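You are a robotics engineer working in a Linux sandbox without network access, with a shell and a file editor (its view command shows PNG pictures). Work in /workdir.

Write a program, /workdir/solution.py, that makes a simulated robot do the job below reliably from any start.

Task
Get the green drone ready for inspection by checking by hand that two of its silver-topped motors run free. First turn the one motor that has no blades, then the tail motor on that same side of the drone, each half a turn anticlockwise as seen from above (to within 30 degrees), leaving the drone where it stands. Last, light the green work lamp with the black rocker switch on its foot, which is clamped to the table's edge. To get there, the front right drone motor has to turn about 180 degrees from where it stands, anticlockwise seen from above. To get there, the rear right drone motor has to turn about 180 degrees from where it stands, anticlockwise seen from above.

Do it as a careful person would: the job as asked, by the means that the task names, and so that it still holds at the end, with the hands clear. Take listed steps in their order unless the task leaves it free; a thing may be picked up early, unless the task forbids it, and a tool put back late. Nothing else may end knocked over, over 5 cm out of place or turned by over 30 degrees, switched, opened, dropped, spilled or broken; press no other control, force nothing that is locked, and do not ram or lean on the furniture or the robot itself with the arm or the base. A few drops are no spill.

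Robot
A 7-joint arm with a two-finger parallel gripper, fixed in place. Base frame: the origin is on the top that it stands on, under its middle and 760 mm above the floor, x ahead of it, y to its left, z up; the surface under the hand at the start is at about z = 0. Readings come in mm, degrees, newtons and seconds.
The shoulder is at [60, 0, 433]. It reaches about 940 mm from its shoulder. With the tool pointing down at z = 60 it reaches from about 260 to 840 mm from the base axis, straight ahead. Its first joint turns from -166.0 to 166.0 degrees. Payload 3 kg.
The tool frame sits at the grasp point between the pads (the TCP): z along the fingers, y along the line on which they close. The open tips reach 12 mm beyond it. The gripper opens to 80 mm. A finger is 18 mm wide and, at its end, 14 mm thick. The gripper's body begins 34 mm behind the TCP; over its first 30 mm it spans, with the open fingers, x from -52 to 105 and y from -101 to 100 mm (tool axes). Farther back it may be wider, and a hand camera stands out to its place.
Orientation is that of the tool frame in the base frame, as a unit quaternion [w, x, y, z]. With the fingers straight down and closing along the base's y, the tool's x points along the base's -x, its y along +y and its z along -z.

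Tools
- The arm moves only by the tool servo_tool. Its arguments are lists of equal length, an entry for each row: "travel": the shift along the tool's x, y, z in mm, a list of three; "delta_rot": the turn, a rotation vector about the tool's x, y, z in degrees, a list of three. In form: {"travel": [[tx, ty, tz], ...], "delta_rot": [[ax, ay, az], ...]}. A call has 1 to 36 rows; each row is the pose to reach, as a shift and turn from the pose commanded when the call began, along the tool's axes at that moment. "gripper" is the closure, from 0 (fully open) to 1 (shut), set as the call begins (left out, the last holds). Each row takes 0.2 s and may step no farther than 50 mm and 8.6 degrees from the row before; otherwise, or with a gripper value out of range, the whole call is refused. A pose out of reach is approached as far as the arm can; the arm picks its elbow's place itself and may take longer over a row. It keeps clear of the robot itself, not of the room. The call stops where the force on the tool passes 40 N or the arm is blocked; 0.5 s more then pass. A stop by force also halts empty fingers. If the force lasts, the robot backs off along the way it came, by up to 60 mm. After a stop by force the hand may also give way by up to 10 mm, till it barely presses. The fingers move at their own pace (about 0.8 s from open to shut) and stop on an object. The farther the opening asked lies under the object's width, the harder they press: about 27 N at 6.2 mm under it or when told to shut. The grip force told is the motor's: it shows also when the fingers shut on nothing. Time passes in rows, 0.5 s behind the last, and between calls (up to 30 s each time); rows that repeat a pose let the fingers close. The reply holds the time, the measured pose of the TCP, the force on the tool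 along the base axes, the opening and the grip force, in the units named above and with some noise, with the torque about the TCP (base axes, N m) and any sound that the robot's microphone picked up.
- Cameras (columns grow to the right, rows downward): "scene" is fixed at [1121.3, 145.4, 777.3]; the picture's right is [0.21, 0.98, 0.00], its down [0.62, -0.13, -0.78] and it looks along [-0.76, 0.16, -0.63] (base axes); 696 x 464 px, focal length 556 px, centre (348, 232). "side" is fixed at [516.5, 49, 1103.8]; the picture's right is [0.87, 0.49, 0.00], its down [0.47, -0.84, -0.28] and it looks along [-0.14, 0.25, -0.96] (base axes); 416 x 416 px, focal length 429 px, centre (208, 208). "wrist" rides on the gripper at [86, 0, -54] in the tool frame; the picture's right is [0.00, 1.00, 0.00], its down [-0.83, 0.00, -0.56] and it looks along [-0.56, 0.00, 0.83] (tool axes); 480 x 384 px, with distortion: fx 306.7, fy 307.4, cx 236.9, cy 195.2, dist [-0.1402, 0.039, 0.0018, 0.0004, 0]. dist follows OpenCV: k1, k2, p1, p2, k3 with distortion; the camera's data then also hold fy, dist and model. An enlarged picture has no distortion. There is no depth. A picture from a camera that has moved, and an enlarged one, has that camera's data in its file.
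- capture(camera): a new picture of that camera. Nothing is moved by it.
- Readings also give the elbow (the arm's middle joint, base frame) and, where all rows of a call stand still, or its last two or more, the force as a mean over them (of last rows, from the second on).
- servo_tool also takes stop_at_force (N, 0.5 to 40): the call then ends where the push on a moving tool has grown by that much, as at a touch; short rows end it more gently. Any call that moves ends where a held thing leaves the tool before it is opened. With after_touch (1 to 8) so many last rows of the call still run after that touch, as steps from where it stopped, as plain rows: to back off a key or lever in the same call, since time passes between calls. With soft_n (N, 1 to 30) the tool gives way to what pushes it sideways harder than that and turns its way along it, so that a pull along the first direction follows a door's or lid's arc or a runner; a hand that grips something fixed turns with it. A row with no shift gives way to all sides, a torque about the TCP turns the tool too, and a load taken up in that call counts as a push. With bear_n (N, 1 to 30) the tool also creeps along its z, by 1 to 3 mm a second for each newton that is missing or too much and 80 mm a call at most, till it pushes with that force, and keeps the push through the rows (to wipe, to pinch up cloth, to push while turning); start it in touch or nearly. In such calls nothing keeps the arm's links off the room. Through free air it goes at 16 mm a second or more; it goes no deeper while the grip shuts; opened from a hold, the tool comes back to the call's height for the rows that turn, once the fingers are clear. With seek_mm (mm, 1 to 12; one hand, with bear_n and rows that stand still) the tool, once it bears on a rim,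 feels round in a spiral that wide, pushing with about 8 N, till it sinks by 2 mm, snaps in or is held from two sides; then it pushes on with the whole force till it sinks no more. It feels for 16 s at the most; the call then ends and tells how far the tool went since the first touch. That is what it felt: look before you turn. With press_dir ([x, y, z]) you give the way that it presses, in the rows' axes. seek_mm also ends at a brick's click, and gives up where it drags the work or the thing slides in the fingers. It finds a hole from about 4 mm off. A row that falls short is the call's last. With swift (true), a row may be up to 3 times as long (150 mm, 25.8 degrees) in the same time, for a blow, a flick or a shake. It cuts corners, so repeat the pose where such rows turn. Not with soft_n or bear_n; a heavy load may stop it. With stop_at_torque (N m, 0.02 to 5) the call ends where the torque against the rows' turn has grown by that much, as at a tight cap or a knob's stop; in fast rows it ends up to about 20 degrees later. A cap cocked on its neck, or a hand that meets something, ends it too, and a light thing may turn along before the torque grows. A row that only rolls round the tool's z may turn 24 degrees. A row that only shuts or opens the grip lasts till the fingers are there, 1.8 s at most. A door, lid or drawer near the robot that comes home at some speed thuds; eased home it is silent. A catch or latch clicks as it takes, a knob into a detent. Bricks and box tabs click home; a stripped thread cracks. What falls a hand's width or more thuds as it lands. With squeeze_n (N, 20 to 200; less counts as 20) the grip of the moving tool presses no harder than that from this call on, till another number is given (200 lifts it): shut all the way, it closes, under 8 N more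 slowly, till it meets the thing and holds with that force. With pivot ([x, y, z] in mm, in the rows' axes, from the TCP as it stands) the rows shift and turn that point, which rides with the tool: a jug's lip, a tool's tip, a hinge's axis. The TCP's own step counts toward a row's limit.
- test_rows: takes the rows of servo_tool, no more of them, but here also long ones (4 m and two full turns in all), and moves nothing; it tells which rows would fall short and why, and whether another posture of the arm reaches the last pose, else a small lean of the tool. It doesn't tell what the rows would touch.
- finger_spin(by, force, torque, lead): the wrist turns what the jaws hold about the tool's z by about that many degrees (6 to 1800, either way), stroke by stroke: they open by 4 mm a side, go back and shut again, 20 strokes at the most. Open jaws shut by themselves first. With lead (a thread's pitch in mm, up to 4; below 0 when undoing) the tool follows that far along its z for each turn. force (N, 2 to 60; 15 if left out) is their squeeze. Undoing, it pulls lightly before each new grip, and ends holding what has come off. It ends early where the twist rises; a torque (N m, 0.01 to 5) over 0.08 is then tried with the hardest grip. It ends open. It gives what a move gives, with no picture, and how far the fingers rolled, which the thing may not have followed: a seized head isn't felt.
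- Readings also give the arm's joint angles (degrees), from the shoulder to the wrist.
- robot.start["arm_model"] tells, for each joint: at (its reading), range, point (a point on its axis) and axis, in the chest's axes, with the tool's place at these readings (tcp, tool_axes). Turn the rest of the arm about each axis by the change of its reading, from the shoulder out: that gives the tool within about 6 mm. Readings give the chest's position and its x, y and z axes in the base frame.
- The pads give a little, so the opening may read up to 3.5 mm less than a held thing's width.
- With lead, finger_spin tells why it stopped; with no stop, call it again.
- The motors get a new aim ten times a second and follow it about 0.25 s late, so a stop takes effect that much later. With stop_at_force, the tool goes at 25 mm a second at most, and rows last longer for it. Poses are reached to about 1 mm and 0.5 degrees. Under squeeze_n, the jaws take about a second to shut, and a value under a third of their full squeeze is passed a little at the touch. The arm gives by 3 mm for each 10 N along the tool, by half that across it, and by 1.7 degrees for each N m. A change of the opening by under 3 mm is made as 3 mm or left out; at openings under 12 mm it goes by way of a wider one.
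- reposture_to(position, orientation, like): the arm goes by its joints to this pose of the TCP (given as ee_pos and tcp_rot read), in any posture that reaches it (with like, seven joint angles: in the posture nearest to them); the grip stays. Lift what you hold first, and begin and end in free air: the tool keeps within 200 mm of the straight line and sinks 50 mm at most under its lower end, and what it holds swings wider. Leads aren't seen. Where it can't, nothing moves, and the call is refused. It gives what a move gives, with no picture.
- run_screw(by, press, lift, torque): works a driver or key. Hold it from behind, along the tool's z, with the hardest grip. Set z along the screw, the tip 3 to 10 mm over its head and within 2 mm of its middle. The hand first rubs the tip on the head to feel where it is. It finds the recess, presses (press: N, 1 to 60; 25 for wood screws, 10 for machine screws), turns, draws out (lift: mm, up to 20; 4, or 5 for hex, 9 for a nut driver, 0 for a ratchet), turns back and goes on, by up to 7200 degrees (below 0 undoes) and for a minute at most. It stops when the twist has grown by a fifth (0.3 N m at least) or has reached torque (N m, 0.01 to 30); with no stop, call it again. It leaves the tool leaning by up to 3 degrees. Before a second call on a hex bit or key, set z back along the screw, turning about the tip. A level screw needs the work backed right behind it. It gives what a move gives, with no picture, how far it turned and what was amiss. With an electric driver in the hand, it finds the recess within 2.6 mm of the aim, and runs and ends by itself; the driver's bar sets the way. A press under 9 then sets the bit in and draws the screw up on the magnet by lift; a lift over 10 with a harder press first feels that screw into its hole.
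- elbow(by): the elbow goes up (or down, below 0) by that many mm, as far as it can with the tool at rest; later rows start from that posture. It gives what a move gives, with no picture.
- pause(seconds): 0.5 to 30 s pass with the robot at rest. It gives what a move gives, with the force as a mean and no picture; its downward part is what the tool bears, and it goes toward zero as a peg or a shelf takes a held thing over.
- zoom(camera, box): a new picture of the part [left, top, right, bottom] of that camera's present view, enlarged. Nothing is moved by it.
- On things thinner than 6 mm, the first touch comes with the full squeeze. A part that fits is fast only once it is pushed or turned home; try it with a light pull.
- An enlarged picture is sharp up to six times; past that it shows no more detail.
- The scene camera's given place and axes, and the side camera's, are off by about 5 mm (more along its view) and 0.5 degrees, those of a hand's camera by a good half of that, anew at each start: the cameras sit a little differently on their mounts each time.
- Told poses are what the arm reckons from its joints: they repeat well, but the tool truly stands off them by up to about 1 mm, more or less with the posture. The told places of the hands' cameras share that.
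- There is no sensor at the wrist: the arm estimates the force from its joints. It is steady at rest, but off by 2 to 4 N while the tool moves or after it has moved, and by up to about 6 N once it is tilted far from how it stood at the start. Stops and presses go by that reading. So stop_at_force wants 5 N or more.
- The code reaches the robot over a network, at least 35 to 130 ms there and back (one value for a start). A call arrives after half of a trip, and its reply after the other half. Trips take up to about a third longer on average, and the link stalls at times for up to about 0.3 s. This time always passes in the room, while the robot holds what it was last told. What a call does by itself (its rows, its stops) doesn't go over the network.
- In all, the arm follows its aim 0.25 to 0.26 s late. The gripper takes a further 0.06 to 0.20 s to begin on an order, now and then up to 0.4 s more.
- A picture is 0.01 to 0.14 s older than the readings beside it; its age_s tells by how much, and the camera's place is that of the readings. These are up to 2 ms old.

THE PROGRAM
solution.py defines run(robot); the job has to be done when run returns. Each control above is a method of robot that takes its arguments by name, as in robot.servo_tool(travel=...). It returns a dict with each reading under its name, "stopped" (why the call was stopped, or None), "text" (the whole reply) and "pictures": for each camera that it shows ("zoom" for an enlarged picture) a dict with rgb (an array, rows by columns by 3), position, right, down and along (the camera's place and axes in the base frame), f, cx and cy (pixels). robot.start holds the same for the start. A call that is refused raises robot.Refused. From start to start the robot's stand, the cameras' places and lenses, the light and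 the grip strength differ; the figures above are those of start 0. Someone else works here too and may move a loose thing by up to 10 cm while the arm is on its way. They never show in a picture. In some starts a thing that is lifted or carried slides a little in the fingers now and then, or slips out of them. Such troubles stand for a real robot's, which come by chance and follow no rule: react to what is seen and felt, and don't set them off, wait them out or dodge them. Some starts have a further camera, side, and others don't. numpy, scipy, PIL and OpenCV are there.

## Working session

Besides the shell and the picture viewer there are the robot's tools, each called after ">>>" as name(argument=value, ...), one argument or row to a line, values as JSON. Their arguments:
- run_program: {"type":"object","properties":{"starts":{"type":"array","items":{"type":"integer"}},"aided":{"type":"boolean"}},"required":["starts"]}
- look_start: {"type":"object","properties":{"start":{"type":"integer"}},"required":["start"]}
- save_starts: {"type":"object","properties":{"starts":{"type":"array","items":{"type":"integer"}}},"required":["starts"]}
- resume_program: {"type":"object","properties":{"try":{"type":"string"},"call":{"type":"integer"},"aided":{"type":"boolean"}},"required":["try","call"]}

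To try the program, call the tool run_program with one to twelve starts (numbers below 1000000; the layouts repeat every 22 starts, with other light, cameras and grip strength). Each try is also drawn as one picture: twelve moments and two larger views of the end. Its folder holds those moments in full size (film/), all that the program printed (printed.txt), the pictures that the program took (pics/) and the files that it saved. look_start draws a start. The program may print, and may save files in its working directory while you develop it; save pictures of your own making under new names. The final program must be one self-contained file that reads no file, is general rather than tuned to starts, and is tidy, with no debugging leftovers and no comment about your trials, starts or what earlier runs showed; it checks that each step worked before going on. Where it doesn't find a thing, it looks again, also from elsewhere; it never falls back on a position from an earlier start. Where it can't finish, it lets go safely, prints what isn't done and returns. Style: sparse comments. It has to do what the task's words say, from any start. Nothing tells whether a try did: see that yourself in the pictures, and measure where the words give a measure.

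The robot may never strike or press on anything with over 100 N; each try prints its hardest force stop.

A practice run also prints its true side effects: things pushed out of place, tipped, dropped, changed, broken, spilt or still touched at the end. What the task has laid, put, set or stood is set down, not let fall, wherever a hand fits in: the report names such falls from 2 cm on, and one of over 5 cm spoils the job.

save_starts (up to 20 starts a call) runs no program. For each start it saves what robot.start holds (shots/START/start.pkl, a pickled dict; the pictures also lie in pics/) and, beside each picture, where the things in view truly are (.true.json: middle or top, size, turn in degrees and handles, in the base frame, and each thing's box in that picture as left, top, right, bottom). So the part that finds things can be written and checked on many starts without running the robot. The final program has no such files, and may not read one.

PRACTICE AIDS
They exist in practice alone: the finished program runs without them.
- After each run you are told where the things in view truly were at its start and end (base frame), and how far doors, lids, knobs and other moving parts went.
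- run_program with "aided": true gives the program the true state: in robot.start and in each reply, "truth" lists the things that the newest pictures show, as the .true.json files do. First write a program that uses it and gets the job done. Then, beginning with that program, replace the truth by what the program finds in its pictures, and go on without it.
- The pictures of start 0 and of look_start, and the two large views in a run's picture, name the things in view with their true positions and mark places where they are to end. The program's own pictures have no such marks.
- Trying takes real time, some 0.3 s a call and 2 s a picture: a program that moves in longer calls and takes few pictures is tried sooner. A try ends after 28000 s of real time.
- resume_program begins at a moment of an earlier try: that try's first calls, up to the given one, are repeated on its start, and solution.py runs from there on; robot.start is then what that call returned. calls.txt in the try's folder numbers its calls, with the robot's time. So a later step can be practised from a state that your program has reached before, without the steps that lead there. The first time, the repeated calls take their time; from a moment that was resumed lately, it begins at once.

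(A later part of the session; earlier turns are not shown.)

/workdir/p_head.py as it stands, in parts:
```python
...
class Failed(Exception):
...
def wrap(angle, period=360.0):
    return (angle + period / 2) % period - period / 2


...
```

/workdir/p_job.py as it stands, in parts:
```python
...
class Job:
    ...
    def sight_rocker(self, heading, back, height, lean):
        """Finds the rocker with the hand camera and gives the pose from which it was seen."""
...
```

```bash
cd /workdir && cat p_head.py p_see.py p_arm.py p_job.py > solution.py && python3 -c "import solution" && awk 'length>120' solution.py; python3 - <<'EOF'
import ast,re
src=open('/workdir/solution.py').read(); t=ast.parse(src)
names=[n.name for n in ast.walk(t) if isinstance(n,(ast.FunctionDef,ast.ClassDef))]+[x.id for n in t.body if isinstance(n,ast.Assign) for x in n.targets]+[a.asname or a.name for n in t.body if isinstance(n,(ast.Import,ast.ImportFrom)) for a in n.names]
print('unused',[n for n in names if len(re.findall(r'\b'+n+r'\b',src))<2])
EOF
sed -n 1,45p solution.py; sed -n '/^# -* the job/,$p' solution.py
```

```text
unused ['run']
"""Turn the drone's bare motor and the tail motor behind it half a turn, then light the work lamp."""
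from collections import namedtuple
from contextlib import suppress
from itertools import permutations

import cv2
import numpy as np
from scipy.optimize import least_squares, minimize
from scipy.spatial.transform import Rotation

UP = np.array([0.0, 0.0, 1.0])

# Sizes of the things in mm. Motor tops are given forward of, aside from and above the drone's footprint centre.
FRONT_MOTOR = (47.5, 79.7, 52.0)
REAR_MOTOR = (-76.0, 79.1, 38.0)
SCREW_HEIGHTS = (4.7, 5.2)
SCREW_SPACING = 9.85
ROCKER_HEIGHT = 30.0
ROCKER_TILT = 10.0

CONTRAST = 0.04
DRONE_SCORE = 0.7
ROCKER_SCORE = 0.62

# Heights are those of the grasp point above a motor's top; the finger's corner is in tool axes.
GRIP_HEIGHT = 9.0
CLEAR_OPENING = 30.0
BELL_OPENING = (14.0, 18.0)
FINGER_CORNER = (9.0, -51.0, 12.0)


class Failed(Exception):
    pass


# ---------------------------------------------------------------- geometry

def wrap(angle, period=360.0):
    return (angle + period / 2) % period - period / 2


def unit(heading):
    return np.array([np.cos(np.radians(heading)), np.sin(np.radians(heading)), 0.0])


# ---------------------------------------------------------------- the job

Stroke = namedtuple("Stroke", "heading shift by")
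Motor = namedtuple("Motor", "name place spot least_score period")
FRONT = Motor("front right motor", FRONT_MOTOR, spot_bare_motor, 0.65, 180.0)
REAR = Motor("rear right motor", REAR_MOTOR, spot_bladed_motor, 0.33, 360.0)


class Job:
    def __init__(self, robot):
        self.robot, self.arm = robot, Arm(robot)
        self.lenses = robot.start["pictures"]
        wrist, rot = self.lenses["wrist"], self.arm.rot
        self.mount = rot.T @ (wrist["position"] - self.arm.pos)
        self.mount_axes = {axis: rot.T @ wrist[axis] for axis in ("right", "down", "along")}
        self.bias = np.zeros(3)
        self.grip_height = GRIP_HEIGHT
        self.drone = self.rocker = None

    def corrected(self, camera, pic):
        return dict(pic, position=pic["position"] + self.arm.rot @ self.bias) if camera == "wrist" else pic

    def picture(self, camera):
        return self.corrected(camera, self.robot.capture(camera=camera)["pictures"][camera])

    def close_up(self, camera, point, half):
        lens, rot = dict(self.lenses[camera]), self.arm.rot
        if camera == "wrist":
            lens.update({axis: rot @ v for axis, v in self.mount_axes.items()},
                        position=self.arm.pos + rot @ (self.mount + self.bias))
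        size = np.array(lens["rgb"].shape[1::-1])
        u, v = (int(c) for c in np.clip(project(lens, point), half, size - half))
        reply = self.robot.zoom(camera=camera, box=[u - half, v - half, u + half, v + half])
        return self.corrected(camera, reply["pictures"]["zoom"])

    def views(self, lean):
        """Pictures from every camera: as things stand, then with the hand at one place after another."""
        for azimuth in (None, 0, 35, 70, -35, -70):
            if azimuth is not None:
                self.arm.swing_to(azimuth)
                self.arm.move(*self.arm.tucked(azimuth, azimuth, lean))
            for camera in sorted(self.lenses):
                yield camera, self.picture(camera)

    def find_rocker(self):
        for camera, pic in self.views(15):
            seen = [spot_rocker(self.close_up(camera, foot.pos, 40), foot.pos, 80)
                    for foot in spot_feet(pic, self.arm.shoulder + [150, 0, 0], 800)]
            self.rocker = max(seen, key=lambda s: s.score, default=None)
            if self.rocker and self.rocker.score > ROCKER_SCORE:
                return
        raise Failed("the lamp's rocker was not found")

    def find_drone(self):
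        for _, pic in self.views(-15):
            self.drone = spot_drone(pic, self.arm.shoulder + [250, 0, 0], 600)
            if self.drone.score > DRONE_SCORE and np.linalg.norm(self.drone.pos - self.rocker.pos) > 150:
                return
        raise Failed("the drone was not found")

    def get_ready(self):
        arm = self.arm
        self.find_rocker()
        self.find_drone()
        azimuth = arm.azimuth(self.drone.pos)
        # The lamp's shade hangs at elbow height, so the elbow is kept low and on the far side from it.
        arm.side = 1 if wrap(arm.azimuth(self.rocker.pos) - azimuth) > 0 else -1
        arm.swing_to(azimuth)
        arm.move(arm.aim[0] + 45 * unit(azimuth))
        self.survey()
        self.calibrate()

    def survey(self):
        """Finds the drone's place and heading from straight above."""
        arm = self.arm
        for aside in (0, 0, 0, 60, -60):
            near, azimuth = self.drone.pos, arm.azimuth(self.drone.pos)
            rot = pointing_down(azimuth, -30)
            arm.roll_to(azimuth)
            arm.glide(near + 265 * UP + aside * unit(azimuth + 90) - rot @ self.mount, rot)
            for camera in ("wrist", "scene"):
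                seen = spot_drone(self.picture(camera), near, 250)
                if seen.score > DRONE_SCORE:
                    self.drone = seen
                    if camera == "wrist" and np.linalg.norm(seen.pos - near) < 40:
                        return
                    break
        raise Failed("the drone was lost from sight")

    def place_of(self, motor):
        forward, right, top = motor.place
        return self.drone.pos * [1, 1, 0] + turn(UP, self.drone.heading) @ [forward, -right, top]

    def sight(self, motor, heading, expected=0.0, slack=6.0):
        """Looks closely at a motor, after a new survey if it is not where it was.

        The sighting's heading is the motor's angle on the drone, unwrapped near the expected one.
        """
        arm = self.arm
        for aside in (0, 0, 40, -40):
            place, upright = self.place_of(motor), pointing_down(arm.heading)
            if np.linalg.norm(place - arm.pos) > 80:
                arm.glide(place + 70 * UP, upright, gripper=closure(CLEAR_OPENING))
            arm.move(place + 50 * UP, upright)
            arm.lower_elbow()
            arm.roll_to(heading + aside)
            seen = motor.spot(self.close_up("wrist", place, 60), place)
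            if seen.score > motor.least_score and np.linalg.norm(seen.pos - place) < slack:
                self.drone = self.drone._replace(pos=self.drone.pos + seen.pos - place)
                angle = seen.heading - self.drone.heading
                return seen._replace(heading=expected + wrap(angle - expected, motor.period))
            arm.move(place + 90 * UP)
            self.survey()
            slack = np.inf
        raise Failed("the %s could not be made out" % motor.name)

    def calibrate(self):
        """Finds the hand camera's offset from where it sees one motor from three sides."""
        for _ in range(3):
            rows, places = [], []
            for aside in (90, 0, -90):
                places.extend(self.sight(FRONT, self.arm.twist(0) + aside, slack=np.inf).pos[:2])
                rows.extend(np.hstack([np.eye(2), -self.arm.rot[:2, :2]]))
            fit = np.linalg.lstsq(rows, places, rcond=None)[0]
            if np.abs(rows @ fit - places).max() < 2:
                self.bias[:2] += fit[2:]
                self.drone.pos[:2] += fit[:2] - places[-2:]
                return
        raise Failed("the views of the %s do not agree" % FRONT.name)

    def plan_stroke(self, motor, seen, goal):
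        rest = goal - seen.heading
        by = rest / (abs(rest) // 105 + 1)
        if motor is FRONT:
            return Stroke(self.arm.twist(0) - by / 2, np.zeros(3), by)
        # The jaws take the side of the bell away from the folded blades and pass beside the blade roots.
        away = self.drone.heading + seen.heading + 107
        return Stroke(min(away, away + 180, key=lambda h: abs(self.arm.twist(h + by / 2))), 5.25 * unit(away), by)

    def make_stroke(self, top, stroke):
        """Pinches the bell and, if the jaws have it, rolls it about its axis."""
        arm, (heading, shift, by) = self.arm, stroke
        arm.roll_to(heading)
        arm.move(top + shift + 25 * UP, pointing_down(heading))
        if arm.follow(arm.line(top + shift + self.grip_height * UP, step=5), stop_at_force=8):
            arm.grip(0, squeeze_n=20)
            if BELL_OPENING[0] < arm.state["opening"] < BELL_OPENING[1]:
                pos, rot = arm.aim
                turns = [turn(UP, angle) for angle in np.linspace(0, by, int(abs(by) / 7.5) + 2)[1:]]
                arm.follow([(pos - shift + t @ shift, t @ rot) for t in turns + turns[-1:]], stop_at_force=20)
            if arm.state["opening"] <= BELL_OPENING[0]:
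                self.grip_height = max(self.grip_height - 1, GRIP_HEIGHT - 2)
            arm.grip(CLEAR_OPENING)
        arm.move(arm.aim[0] + 20 * UP, step=10)

    def turn_motor(self, motor):
        self.grip_height = GRIP_HEIGHT
        seen = self.sight(motor, self.arm.twist(0))
        goal = seen.heading + 180
        for _ in range(8):
            seen = self.sight(motor, self.plan_stroke(motor, seen, goal).heading, seen.heading)
            if abs(goal - seen.heading) < 10:
                return
            stroke = self.plan_stroke(motor, seen, goal)
            self.make_stroke(seen.pos, stroke)
            seen = self.sight(motor, self.arm.heading, seen.heading + stroke.by / 2)
        if abs(goal - seen.heading) > 25:
            raise Failed("the %s has turned by %.0f degrees" % (motor.name, seen.heading - goal + 180))

    def sight_rocker(self, heading, back, height, lean):
        """Finds the rocker with the hand camera and gives the pose from which it was seen."""
        for farther in (0, 0, 20, 40):
            near = self.rocker.pos
            pose = near - (back + farther) * unit(heading) + (height + farther) * UP, pointing_down(heading, lean)
            self.arm.glide(*pose)
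            seen = spot_rocker(self.close_up("wrist", near, 50), near, 45)
            if seen.score > ROCKER_SCORE:
                self.rocker = seen
                return pose
        raise Failed("the lamp's rocker could not be made out")

    def press_rocker(self, along, force):
        """Presses the I end with the corner of one open finger, which keeps the hand off the lamp's post."""
        arm, heading = self.arm, self.rocker.heading + 50
        rot = pointing_down(heading, 40, 20)
        touch = self.rocker.pos + along * unit(self.rocker.heading) + UP - rot @ FINGER_CORNER
        before = touch - 50 * unit(heading) + 60 * UP
        arm.move(before, rot)
        if arm.follow(arm.line(touch + 14 * UP, rot, 15), stop_at_force=12):
            arm.follow(arm.line(touch - 7 * UP, rot, 1.5), stop_at_force=force)
            arm.move(touch + 14 * UP, rot)
        arm.move(before, rot)

    def light_lamp(self):
        arm, azimuth = self.arm, self.arm.azimuth(self.rocker.pos)
        arm.roll_to(azimuth)
        arm.glide(arm.aim[0] * [1, 1, 0] + 190 * UP, pointing_down(azimuth), gripper=0)
        far = self.sight_rocker(azimuth, 200, 170, 10)
        near = self.sight_rocker(self.rocker.heading + 45, 106, 108, 20)
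        for along, force in ((7, 10), (5.5, 14), (8.5, 18)):
            self.press_rocker(along, force)
            arm.glide(*near)
            if rocker_is_on(self.close_up("wrist", self.rocker.pos, 50), self.rocker):
                arm.glide(*far)
                return
        raise Failed("the rocker was not seen to go over")

    def let_go(self):
        arm = self.arm
        arm.aim = arm.pos, arm.rot
        if arm.state["opening"] < CLEAR_OPENING - 3:
            arm.grip(CLEAR_OPENING)
        if arm.pos[2] < 150:
            arm.follow(arm.line(arm.pos - 60 * arm.rot[:, 2], step=15), stop_at_force=15)


def run(robot):
    job = Job(robot)
    steps = [("turning the " + FRONT.name, lambda: job.turn_motor(FRONT)),
             ("turning the " + REAR.name, lambda: job.turn_motor(REAR)),
             ("lighting the lamp", job.light_lamp)]
    try:
        job.get_ready()
        while steps:
            steps[0][1]()
            steps.pop(0)
    except (Failed, robot.Refused) as trouble:
        print("Not done: %s; %s." % (", ".join(name for name, _ in steps), trouble))
        with suppress(robot.Refused):
            job.let_go()
```

```bash
cd /workdir && python3 - <<'EOF'
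s=open('p_job.py').read()
s=s.replace("GRIP_HEIGHT - 2)","GRIP_HEIGHT - 1.5)")
s=s.replace('''        near = self.sight_rocker(self.rocker.heading + 45, 106, 108, 20)
''','''        heading = self.rocker.heading + 45
        if abs(wrap(heading - azimuth)) > 60:
            raise Failed("the lamp's post stands between the arm and the rocker")
        near = self.sight_rocker(heading, 106, 108, 20)
''')
open('p_job.py','w').write(s)
s=open('p_head.py').read()
s=s.replace("# Heights are those of the grasp point above a motor's top; the finger's corner is in tool axes.","# The grip height is that of the grasp point above a motor's top; the finger's corner is in tool axes.")
open('p_head.py','w').write(s)
EOF
cat p_head.py p_see.py p_arm.py p_job.py > solution.py && python3 -c "import solution" && cp solution.py final_candidate.py && md5sum solution.py
```

```text
bac2837058a5cccdfe4d495ebba7c459  solution.py
```

>>> run_program(
  starts=[200,201,202,203,204,205],
)

```text
start 200: the program ran to its end; ended at 150 s after 108 calls; force stops 0; side effects: none; picture: runs/025_start200/film.png
truly, at the start (base frame, mm): front right drone motor middle [445.0, 48.0, 48.0], turned to 0.0 degrees (shut 0.0, open 360.0); rear right drone motor middle [482.0, -70.0, 34.0], turned to 0.0 degrees (shut 0.0, open 360.0); work lamp switch middle [570.0, 610.0, 28.0], turned to -0.0 degrees (shut 0.0, open 20.0); plain right-hand rear propeller middle [473.0, -86.0, 42.0], turned to 0.0 degrees (shut 0.0, open 360.0); plain right-hand rear propeller middle [473.0, -86.0, 40.0], turned to 0.0 degrees (shut 0.0, open 360.0); rear right drone arm middle [459.0, -64.0, 26.0], turned to 52.0 degrees (shut 0.0, open 52.0); dotted left-hand rear propeller middle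 [348.0, -126.0, 42.0], turned to -0.0 degrees (shut 0.0, open 360.0); drone battery flap middle [403.0, -81.0, 19.0], turned to -0.0 degrees (shut 0.0, open 115.0); dotted left-hand rear propeller middle [348.0, -125.0, 40.0], turned to -0.0 degrees (shut 0.0, open 360.0); front right drone arm middle [437.0, 43.0, 35.0], turned to 90.0 degrees (shut 0.0, open 90.0); green drone middle [384.0, -21.0, 22.0], turned 108.0 degrees; battery catch middle [530.0, 4.0, 18.0], slid to -0.0 (shut 0.0, open 2.0); screw sachet middle [485.0, -123.0, 3.0], turned 92.0 degrees; drone battery middle [498.0, 8.0, 10.0], turned -6.0 degrees; clear zip bag middle [442.0, -98.0, 0.0], its own corners [[416.0, -126.0, 0.0], [473.0, -120.0, 1.0], [468.0, -69.0, 0.0], [411.0, -75.0, 0.0]], 100% lying open; dotted left-hand green-tipped propeller middle [513.0, -135.0, 1.0], turned -152.0 degrees
truly, at the end (base frame, mm): front right drone motor middle [451.0, 48.0, 48.0], turned to 180.9 degrees (shut 0.0, open 360.0); work lamp switch middle [570.0, 610.0, 28.0], turned to 20.0 degrees (shut 0.0, open 20.0); green work lamp plug middle [573.0, 450.0, 58.0], turned -90.0 degrees; rubber stamp middle [380.0, 540.0, 39.0], turned -10.0 degrees; pen middle [425.0, 420.0, 5.0], turned -98.0 degrees; dusting brush middle [355.0, 410.0, 8.0], turned -87.0 degrees; green work lamp cord middle [548.0, 502.0, 6.0]; throttle stick middle [231.0, 440.0, 50.0], turned to -0.0 degrees (shut 0.0, open 25.0); ink pad middle [420.0, 650.0, 8.0], turned -90.0 degrees; yaw stick middle [245.0, 325.0, 50.0], turned to -0.0 degrees (shut 0.0, open 25.0); black usb plug middle [539.0, 292.0, 4.0], turned 130.0 degrees; drone remote middle [225.0, 381.0, 16.0], turned -83.0 degrees; remote's POWER button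 middle [186.0, 432.0, 33.0], slid to -0.0 (shut 0.0, open 2.0); remote's MOTORS button middle [190.0, 404.0, 33.0], slid to -0.0 (shut 0.0, open 2.0); remote's LEVEL button middle [193.0, 377.0, 33.0], slid to -0.0 (shut 0.0, open 2.0); remote's COMPASS button middle [197.0, 349.0, 33.0], slid to -0.0 (shut 0.0, open 2.0)
truly, parts that move: front right drone motor turns from 0 (shut) to 360 (open) degrees: 0 at the start, -0.8 to 180.9 on the way, 180.9 at the end; rear right drone motor turns from 0 (shut) to 360 (open) degrees: 0 at the start, 0 to 179.4 on the way, 179.4 at the end; work lamp switch turns from 0 (shut) to 20 (open) degrees: -0 at the start, -0 to 20 on the way, 20 at the end; plain right-hand rear propeller turns from 0 (shut) to 360 (open) degrees: 0 at the start, 0 to 0 on the way, 0 at the end; plain right-hand rear propeller turns from 0 (shut) to 360 (open) degrees: 0 at the start, 0 to 0 on the way, 0 at the end; rear right drone arm turns from 0 (shut) to 52 (open) degrees: 52 at the start, 51.6 to 52 on the way, 51.8 at the end; dotted left-hand rear propeller turns from 0 (shut) to 360 (open) degrees: -0 at the start, -0 to -0 on the way, -0 at the end; drone battery flap turns from 0 (shut) to 115 (open) degrees: -0 at the start, -0 to -0 on the way, -0 at the end

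start 201: the program ran to its end; ended at 151 s after 108 calls; force stops 0; side effects: none; picture: runs/025_start201/film.png
truly, at the start (base frame, mm): front right drone motor middle [445.0, 98.0, 48.0], turned to 0.0 degrees (shut 0.0, open 360.0); rear right drone motor middle [482.0, -20.0, 34.0], turned to 0.0 degrees (shut 0.0, open 360.0); work lamp switch middle [570.0, 660.0, 28.0], turned to -0.0 degrees (shut 0.0, open 20.0); yaw stick middle [245.0, 375.0, 50.0], turned to -0.0 degrees (shut 0.0, open 25.0); remote's PHOTO button middle [200.0, 371.0, 33.0], slid to -0.0 (shut 0.0, open 2.0); remote's COMPASS button middle [197.0, 399.0, 33.0], slid to -0.0 (shut 0.0, open 2.0); camera tilt slider middle [215.0, 445.0, 36.0], slid to 0.0 (shut 0.0, open 32.0); remote's LEVEL button middle [193.0, 427.0, 33.0], slid to -0.0 (shut 0.0, open 2.0); throttle stick middle [231.0, 490.0, 50.0], turned to -0.0 degrees (shut 0.0, open 25.0); remote's MOTORS button middle [190.0, 454.0, 33.0], slid to -0.0 (shut 0.0, open 2.0); drone remote middle [225.0, 431.0, 16.0], turned -83.0 degrees; remote's POWER button middle [186.0, 482.0, 33.0], slid to -0.0 (shut 0.0, open 2.0); dusting brush middle [355.0, 460.0, 8.0], turned -87.0 degrees; pen middle [425.0, 470.0, 5.0], turned -98.0 degrees; blue pry stick middle [454.0, 253.0, 3.0], turned 99.0 degrees; white usb lead middle [426.0, 171.0, 7.0]
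truly, at the end (base frame, mm): front right drone motor middle [441.0, 100.0, 48.0], turned to 179.3 degrees (shut 0.0, open 360.0); work lamp switch middle [570.0, 660.0, 28.0], turned to 20.0 degrees (shut 0.0, open 20.0); green work lamp plug middle [573.0, 500.0, 58.0], turned -90.0 degrees; pen middle [425.0, 470.0, 5.0], turned -98.0 degrees; rubber stamp middle [380.0, 590.0, 39.0], turned -10.0 degrees; dusting brush middle [355.0, 460.0, 8.0], turned -87.0 degrees; green work lamp cord middle [548.0, 552.0, 6.0]; black usb plug middle [539.0, 342.0, 4.0], turned 130.0 degrees; yaw stick middle [245.0, 375.0, 50.0], turned to -0.0 degrees (shut 0.0, open 25.0); ink pad middle [420.0, 700.0, 8.0], turned -90.0 degrees; drone remote middle [225.0, 431.0, 16.0], turned -83.0 degrees; remote's COMPASS button middle [197.0, 399.0, 33.0], slid to -0.0 (shut 0.0, open 2.0); blue pry stick middle [454.0, 253.0, 3.0], turned 99.0 degrees; black usb lead middle [536.0, 267.0, 2.0]; remote's PHOTO button middle [200.0, 371.0, 33.0], slid to -0.0 (shut 0.0, open 2.0); service card middle [250.0, 680.0, 0.0], turned -86.0 degrees
truly, parts that move: front right drone motor turns from 0 (shut) to 360 (open) degrees: 0 at the start, 0 to 179.3 on the way, 179.3 at the end; rear right drone motor turns from 0 (shut) to 360 (open) degrees: 0 at the start, -0.3 to 178.3 on the way, 178.3 at the end; work lamp switch turns from 0 (shut) to 20 (open) degrees: -0 at the start, -0 to 20 on the way, 20 at the end; yaw stick turns from 0 (shut) to 25 (open) degrees: -0 at the start, -0 to -0 on the way, -0 at the end; remote's PHOTO button slides from 0 (shut) to 2 (open) mm: -0 at the start, -0 to -0 on the way, -0 at the end; remote's COMPASS button slides from 0 (shut) to 2 (open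) mm: -0 at the start, -0 to -0 on the way, -0 at the end; camera tilt slider slides from 0 (shut) to 32 (open) mm: 0 at the start, 0 to 0 on the way, 0 at the end; remote's LEVEL button slides from 0 (shut) to 2 (open) mm: -0 at the start, -0 to -0 on the way, -0 at the end

start 202: the program ran to its end; ended at 152 s after 108 calls; force stops 0; side effects: none; picture: runs/025_start202/film.png
truly, at the start (base frame, mm): front right drone motor middle [445.0, -2.0, 48.0], turned to 0.0 degrees (shut 0.0, open 360.0); rear right drone motor middle [482.0, -120.0, 34.0], turned to 0.0 degrees (shut 0.0, open 360.0); work lamp switch middle [570.0, 560.0, 28.0], turned to -0.0 degrees (shut 0.0, open 20.0); yaw stick middle [245.0, 275.0, 50.0], turned to -0.0 degrees (shut 0.0, open 25.0); dusting brush middle [355.0, 360.0, 8.0], turned -87.0 degrees; green work lamp plug middle [573.0, 400.0, 58.0], turned -90.0 degrees; pen middle [425.0, 370.0, 5.0], turned -98.0 degrees; blue pry stick middle [454.0, 153.0, 3.0], turned 99.0 degrees; black usb plug middle [539.0, 242.0, 4.0], turned 130.0 degrees; throttle stick middle [231.0, 390.0, 50.0], turned to -0.0 degrees (shut 0.0, open 25.0); small black plug middle [472.0, 122.0, 3.0], turned -155.0 degrees; black usb lead middle [536.0, 167.0, 2.0]; white usb plug middle [463.0, 99.0, 4.0], turned 15.0 degrees; drone remote middle [225.0, 331.0, 16.0], turned -83.0 degrees; small screwdriver middle [490.0, 95.0, 4.0], turned 24.0 degrees; white usb lead middle [426.0, 71.0, 7.0]
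truly, at the end (base frame, mm): front right drone motor middle [445.0, -2.0, 48.0], turned to 178.8 degrees (shut 0.0, open 360.0); work lamp switch middle [570.0, 560.0, 28.0], turned to 20.0 degrees (shut 0.0, open 20.0); green work lamp plug middle [573.0, 400.0, 58.0], turned -90.0 degrees; pen middle [425.0, 370.0, 5.0], turned -98.0 degrees; rubber stamp middle [380.0, 490.0, 39.0], turned -10.0 degrees; dusting brush middle [355.0, 360.0, 8.0], turned -87.0 degrees; green work lamp cord middle [547.0, 452.0, 6.0]; black usb plug middle [539.0, 242.0, 4.0], turned 130.0 degrees; ink pad middle [420.0, 600.0, 8.0], turned -90.0 degrees; yaw stick middle [245.0, 275.0, 50.0], turned to -0.0 degrees (shut 0.0, open 25.0); drone remote middle [225.0, 331.0, 16.0], turned -83.0 degrees; blue pry stick middle [454.0, 153.0, 3.0], turned 99.0 degrees; black usb lead middle [536.0, 167.0, 2.0]; service card middle [250.0, 580.0, 0.0], turned -86.0 degrees; white usb plug middle [463.0, 99.0, 4.0], turned 15.0 degrees; small screwdriver middle [490.0, 95.0, 4.0], turned 24.0 degrees
truly, parts that move: front right drone motor turns from 0 (shut) to 360 (open) degrees: 0 at the start, -0.1 to 178.9 on the way, 178.8 at the end; rear right drone motor turns from 0 (shut) to 360 (open) degrees: 0 at the start, 0 to 181.3 on the way, 181.3 at the end; work lamp switch turns from 0 (shut) to 20 (open) degrees: -0 at the start, -0 to 20 on the way, 20 at the end; yaw stick turns from 0 (shut) to 25 (open) degrees: -0 at the start, -0 to -0 on the way, -0 at the end; throttle stick turns from 0 (shut) to 25 (open) degrees: -0 at the start, -0 to -0 on the way, -0 at the end; front right drone arm turns from 0 (shut) to 90 (open) degrees: 90 at the start, 89.1 to 90 on the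 way, 89.9 at the end; drone power button slides from 0 (shut) to 2 (open) mm: -0 at the start, -0 to -0 on the way, -0 at the end; plain right-hand front propeller turns from 0 (shut) to 360 (open) degrees: -0 at the start, -0 to -0 on the way, -0 at the end

start 203: the program ran to its end; ended at 154 s after 106 calls; force stops 0; side effects: none; picture: runs/025_start203/film.png
truly, at the start (base frame, mm): front right drone motor middle [445.0, 48.0, 48.0], turned to 0.0 degrees (shut 0.0, open 360.0); rear right drone motor middle [482.0, -70.0, 34.0], turned to 0.0 degrees (shut 0.0, open 360.0); work lamp switch middle [570.0, 610.0, 28.0], turned to -0.0 degrees (shut 0.0, open 20.0); yaw stick middle [245.0, 325.0, 50.0], turned to -0.0 degrees (shut 0.0, open 25.0); remote's PHOTO button middle [200.0, 321.0, 33.0], slid to -0.0 (shut 0.0, open 2.0); remote's COMPASS button middle [197.0, 349.0, 33.0], slid to -0.0 (shut 0.0, open 2.0); throttle stick middle [231.0, 440.0, 50.0], turned to -0.0 degrees (shut 0.0, open 25.0); camera tilt slider middle [215.0, 395.0, 36.0], slid to 0.0 (shut 0.0, open 32.0); remote's LEVEL button middle [193.0, 377.0, 33.0], slid to -0.0 (shut 0.0, open 2.0); remote's MOTORS button middle [190.0, 404.0, 33.0], slid to -0.0 (shut 0.0, open 2.0); drone remote middle [225.0, 381.0, 16.0], turned -83.0 degrees; remote's POWER button middle [186.0, 432.0, 33.0], slid to -0.0 (shut 0.0, open 2.0); dusting brush middle [355.0, 410.0, 8.0], turned -87.0 degrees; pen middle [425.0, 420.0, 5.0], turned -98.0 degrees; rubber stamp middle [380.0, 540.0, 39.0], turned -10.0 degrees; blue pry stick middle [454.0, 203.0, 3.0], turned 99.0 degrees
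truly, at the end (base frame, mm): front right drone motor middle [449.0, 49.0, 48.0], turned to 180.9 degrees (shut 0.0, open 360.0); rear right drone motor middle [484.0, -69.0, 34.0], turned to 179.3 degrees (shut 0.0, open 360.0); work lamp switch middle [570.0, 610.0, 28.0], turned to 20.0 degrees (shut 0.0, open 20.0); green work lamp plug middle [573.0, 450.0, 58.0], turned -90.0 degrees; rubber stamp middle [380.0, 540.0, 39.0], turned -10.0 degrees; pen middle [425.0, 420.0, 5.0], turned -98.0 degrees; green work lamp cord middle [548.0, 502.0, 6.0]; dusting brush middle [355.0, 410.0, 8.0], turned -87.0 degrees; ink pad middle [420.0, 650.0, 8.0], turned -90.0 degrees; black usb plug middle [539.0, 292.0, 4.0], turned 130.0 degrees; drone remote middle [225.0, 381.0, 16.0], turned -83.0 degrees; service card middle [250.0, 630.0, 0.0], turned -86.0 degrees; blue pry stick middle [454.0, 203.0, 3.0], turned 99.0 degrees; black usb lead middle [536.0, 217.0, 2.0]; white usb plug middle [463.0, 149.0, 4.0], turned 15.0 degrees; small screwdriver middle [490.0, 145.0, 4.0], turned 24.0 degrees
truly, parts that move: front right drone motor turns from 0 (shut) to 360 (open) degrees: 0 at the start, -0.5 to 180.9 on the way, 180.9 at the end; rear right drone motor turns from 0 (shut) to 360 (open) degrees: 0 at the start, 0 to 179.3 on the way, 179.3 at the end; work lamp switch turns from 0 (shut) to 20 (open) degrees: -0 at the start, -0 to 20 on the way, 20 at the end; yaw stick turns from 0 (shut) to 25 (open) degrees: -0 at the start, -0 to -0 on the way, -0 at the end; remote's PHOTO button slides from 0 (shut) to 2 (open) mm: -0 at the start, -0 to -0 on the way, -0 at the end; remote's COMPASS button slides from 0 (shut) to 2 (open) mm: -0 at the start, -0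 to -0 on the way, -0 at the end; throttle stick turns from 0 (shut) to 25 (open) degrees: -0 at the start, -0 to -0 on the way, -0 at the end; camera tilt slider slides from 0 (shut) to 32 (open) mm: 0 at the start, 0 to 0 on the way, 0 at the end

start 204: the program ran to its end; ended at 156 s after 109 calls; force stops 0; side effects: none; picture: runs/025_start204/film.png
truly, at the start (base frame, mm): front right drone motor middle [445.0, 98.0, 48.0], turned to 0.0 degrees (shut 0.0, open 360.0); rear right drone motor middle [482.0, -20.0, 34.0], turned to 0.0 degrees (shut 0.0, open 360.0); work lamp switch middle [570.0, 660.0, 28.0], turned to -0.0 degrees (shut 0.0, open 20.0); front right drone arm middle [437.0, 93.0, 35.0], turned to 90.0 degrees (shut 0.0, open 90.0); lens filter middle [510.0, 102.0, 22.0], turned 21.0 degrees; lens filter middle [498.0, 132.0, 23.0], turned 21.0 degrees; plain right-hand rear propeller middle [473.0, -36.0, 42.0], turned to 0.0 degrees (shut 0.0, open 360.0); plain right-hand rear propeller middle [473.0, -36.0, 40.0], turned to 0.0 degrees (shut 0.0, open 360.0); battery catch middle [530.0, 54.0, 18.0], slid to -0.0 (shut 0.0, open 2.0); lens filter middle [524.0, 142.0, 20.0], turned 21.0 degrees; lens filter middle [536.0, 112.0, 18.0], turned 22.0 degrees; filter case middle [534.0, 128.0, 16.0], turned 21.0 degrees; rear right drone arm middle [459.0, -14.0, 26.0], turned to 52.0 degrees (shut 0.0, open 52.0); drone battery middle [498.0, 58.0, 10.0], turned -6.0 degrees; green drone middle [384.0, 29.0, 22.0], turned 108.0 degrees; lens filter middle [550.0, 153.0, 16.0], turned 21.0 degrees
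truly, at the end (base frame, mm): front right drone motor middle [440.0, 100.0, 48.0], turned to 178.6 degrees (shut 0.0, open 360.0); work lamp switch middle [570.0, 660.0, 28.0], turned to 20.0 degrees (shut 0.0, open 20.0); green work lamp plug middle [573.0, 500.0, 58.0], turned -90.0 degrees; pen middle [425.0, 470.0, 5.0], turned -98.0 degrees; rubber stamp middle [380.0, 590.0, 39.0], turned -10.0 degrees; dusting brush middle [355.0, 460.0, 8.0], turned -87.0 degrees; green work lamp cord middle [548.0, 552.0, 6.0]; black usb plug middle [539.0, 342.0, 4.0], turned 130.0 degrees; throttle stick middle [231.0, 490.0, 50.0], turned to -0.0 degrees (shut 0.0, open 25.0); ink pad middle [420.0, 700.0, 8.0], turned -90.0 degrees; yaw stick middle [245.0, 375.0, 50.0], turned to -0.0 degrees (shut 0.0, open 25.0); camera tilt slider middle [215.0, 445.0, 36.0], slid to 0.0 (shut 0.0, open 32.0); drone remote middle [225.0, 431.0, 16.0], turned -83.0 degrees; black usb lead middle [536.0, 267.0, 2.0]; remote's MOTORS button middle [190.0, 454.0, 33.0], slid to -0.0 (shut 0.0, open 2.0); remote's POWER button middle [186.0, 482.0, 33.0], slid to -0.0 (shut 0.0, open 2.0)
truly, parts that move: front right drone motor turns from 0 (shut) to 360 (open) degrees: 0 at the start, -1 to 178.6 on the way, 178.6 at the end; rear right drone motor turns from 0 (shut) to 360 (open) degrees: 0 at the start, -0.1 to 180.4 on the way, 180.4 at the end; work lamp switch turns from 0 (shut) to 20 (open) degrees: -0 at the start, -0 to 20 on the way, 20 at the end; front right drone arm turns from 0 (shut) to 90 (open) degrees: 90 at the start, 89.2 to 90 on the way, 89.8 at the end; plain right-hand rear propeller turns from 0 (shut) to 360 (open) degrees: 0 at the start, 0 to 0 on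 the way, 0 at the end; plain right-hand rear propeller turns from 0 (shut) to 360 (open) degrees: 0 at the start, 0 to 0 on the way, 0 at the end; battery catch slides from 0 (shut) to 2 (open) mm: -0 at the start, -0 to -0 on the way, -0 at the end; rear right drone arm turns from 0 (shut) to 52 (open) degrees: 52 at the start, 51.6 to 52 on the way, 51.8 at the end

start 205: the program ran to its end; ended at 147 s after 106 calls; force stops 0; side effects: none; picture: runs/025_start205/film.png
truly, at the start (base frame, mm): front right drone motor middle [445.0, -2.0, 48.0], turned to 0.0 degrees (shut 0.0, open 360.0); rear right drone motor middle [482.0, -120.0, 34.0], turned to 0.0 degrees (shut 0.0, open 360.0); work lamp switch middle [570.0, 560.0, 28.0], turned to -0.0 degrees (shut 0.0, open 20.0); blue pry stick middle [454.0, 153.0, 3.0], turned 99.0 degrees; yaw stick middle [245.0, 275.0, 50.0], turned to -0.0 degrees (shut 0.0, open 25.0); small black plug middle [472.0, 122.0, 3.0], turned -155.0 degrees; black usb plug middle [539.0, 242.0, 4.0], turned 130.0 degrees; white usb plug middle [463.0, 99.0, 4.0], turned 15.0 degrees; black usb lead middle [536.0, 167.0, 2.0]; green work lamp plug middle [573.0, 400.0, 58.0], turned -90.0 degrees; small screwdriver middle [490.0, 95.0, 4.0], turned 24.0 degrees; white usb lead middle [426.0, 71.0, 7.0]; small white plug middle [444.0, 78.0, 3.0], turned -41.0 degrees; lens filter middle [498.0, 32.0, 23.0], turned 21.0 degrees; dusting brush middle [355.0, 360.0, 8.0], turned -87.0 degrees; lens filter middle [524.0, 42.0, 20.0], turned 21.0 degrees
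truly, at the end (base frame, mm): front right drone motor middle [449.0, 0.0, 48.0], turned to 178.5 degrees (shut 0.0, open 360.0); rear right drone motor middle [485.0, -118.0, 34.0], turned to 178.1 degrees (shut 0.0, open 360.0); work lamp switch middle [570.0, 560.0, 28.0], turned to 20.0 degrees (shut 0.0, open 20.0); green work lamp plug middle [573.0, 400.0, 58.0], turned -90.0 degrees; pen middle [425.0, 370.0, 5.0], turned -98.0 degrees; rubber stamp middle [380.0, 490.0, 39.0], turned -10.0 degrees; dusting brush middle [355.0, 360.0, 8.0], turned -87.0 degrees; green work lamp cord middle [547.0, 452.0, 6.0]; throttle stick middle [231.0, 390.0, 50.0], turned to -0.0 degrees (shut 0.0, open 25.0); black usb plug middle [539.0, 242.0, 4.0], turned 130.0 degrees; yaw stick middle [245.0, 275.0, 50.0], turned to -0.0 degrees (shut 0.0, open 25.0); ink pad middle [420.0, 600.0, 8.0], turned -90.0 degrees; drone remote middle [225.0, 331.0, 16.0], turned -83.0 degrees; remote's POWER button middle [186.0, 382.0, 33.0], slid to -0.0 (shut 0.0, open 2.0); remote's MOTORS button middle [190.0, 354.0, 33.0], slid to -0.0 (shut 0.0, open 2.0); remote's LEVEL button middle [193.0, 327.0, 33.0], slid to -0.0 (shut 0.0, open 2.0)
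truly, parts that move: front right drone motor turns from 0 (shut) to 360 (open) degrees: 0 at the start, -0.1 to 178.8 on the way, 178.5 at the end; rear right drone motor turns from 0 (shut) to 360 (open) degrees: 0 at the start, 0 to 178.1 on the way, 178.1 at the end; work lamp switch turns from 0 (shut) to 20 (open) degrees: -0 at the start, -0 to 20 on the way, 20 at the end; yaw stick turns from 0 (shut) to 25 (open) degrees: -0 at the start, -0 to -0 on the way, -0 at the end; remote's PHOTO button slides from 0 (shut) to 2 (open) mm: -0 at the start, -0 to -0 on the way, -0 at the end; front right drone arm turns from 0 (shut) to 90 (open) degrees: 90 at the start, 89.7 to 90 on the way, 90 at the end; drone power button slides from 0 (shut) to 2 (open) mm: -0 at the start, -0 to -0 on the way, -0 at the end; remote's COMPASS button slides from 0 (shut) to 2 (open) mm: -0 at the start, -0 to -0 on the way, -0 at the end
```

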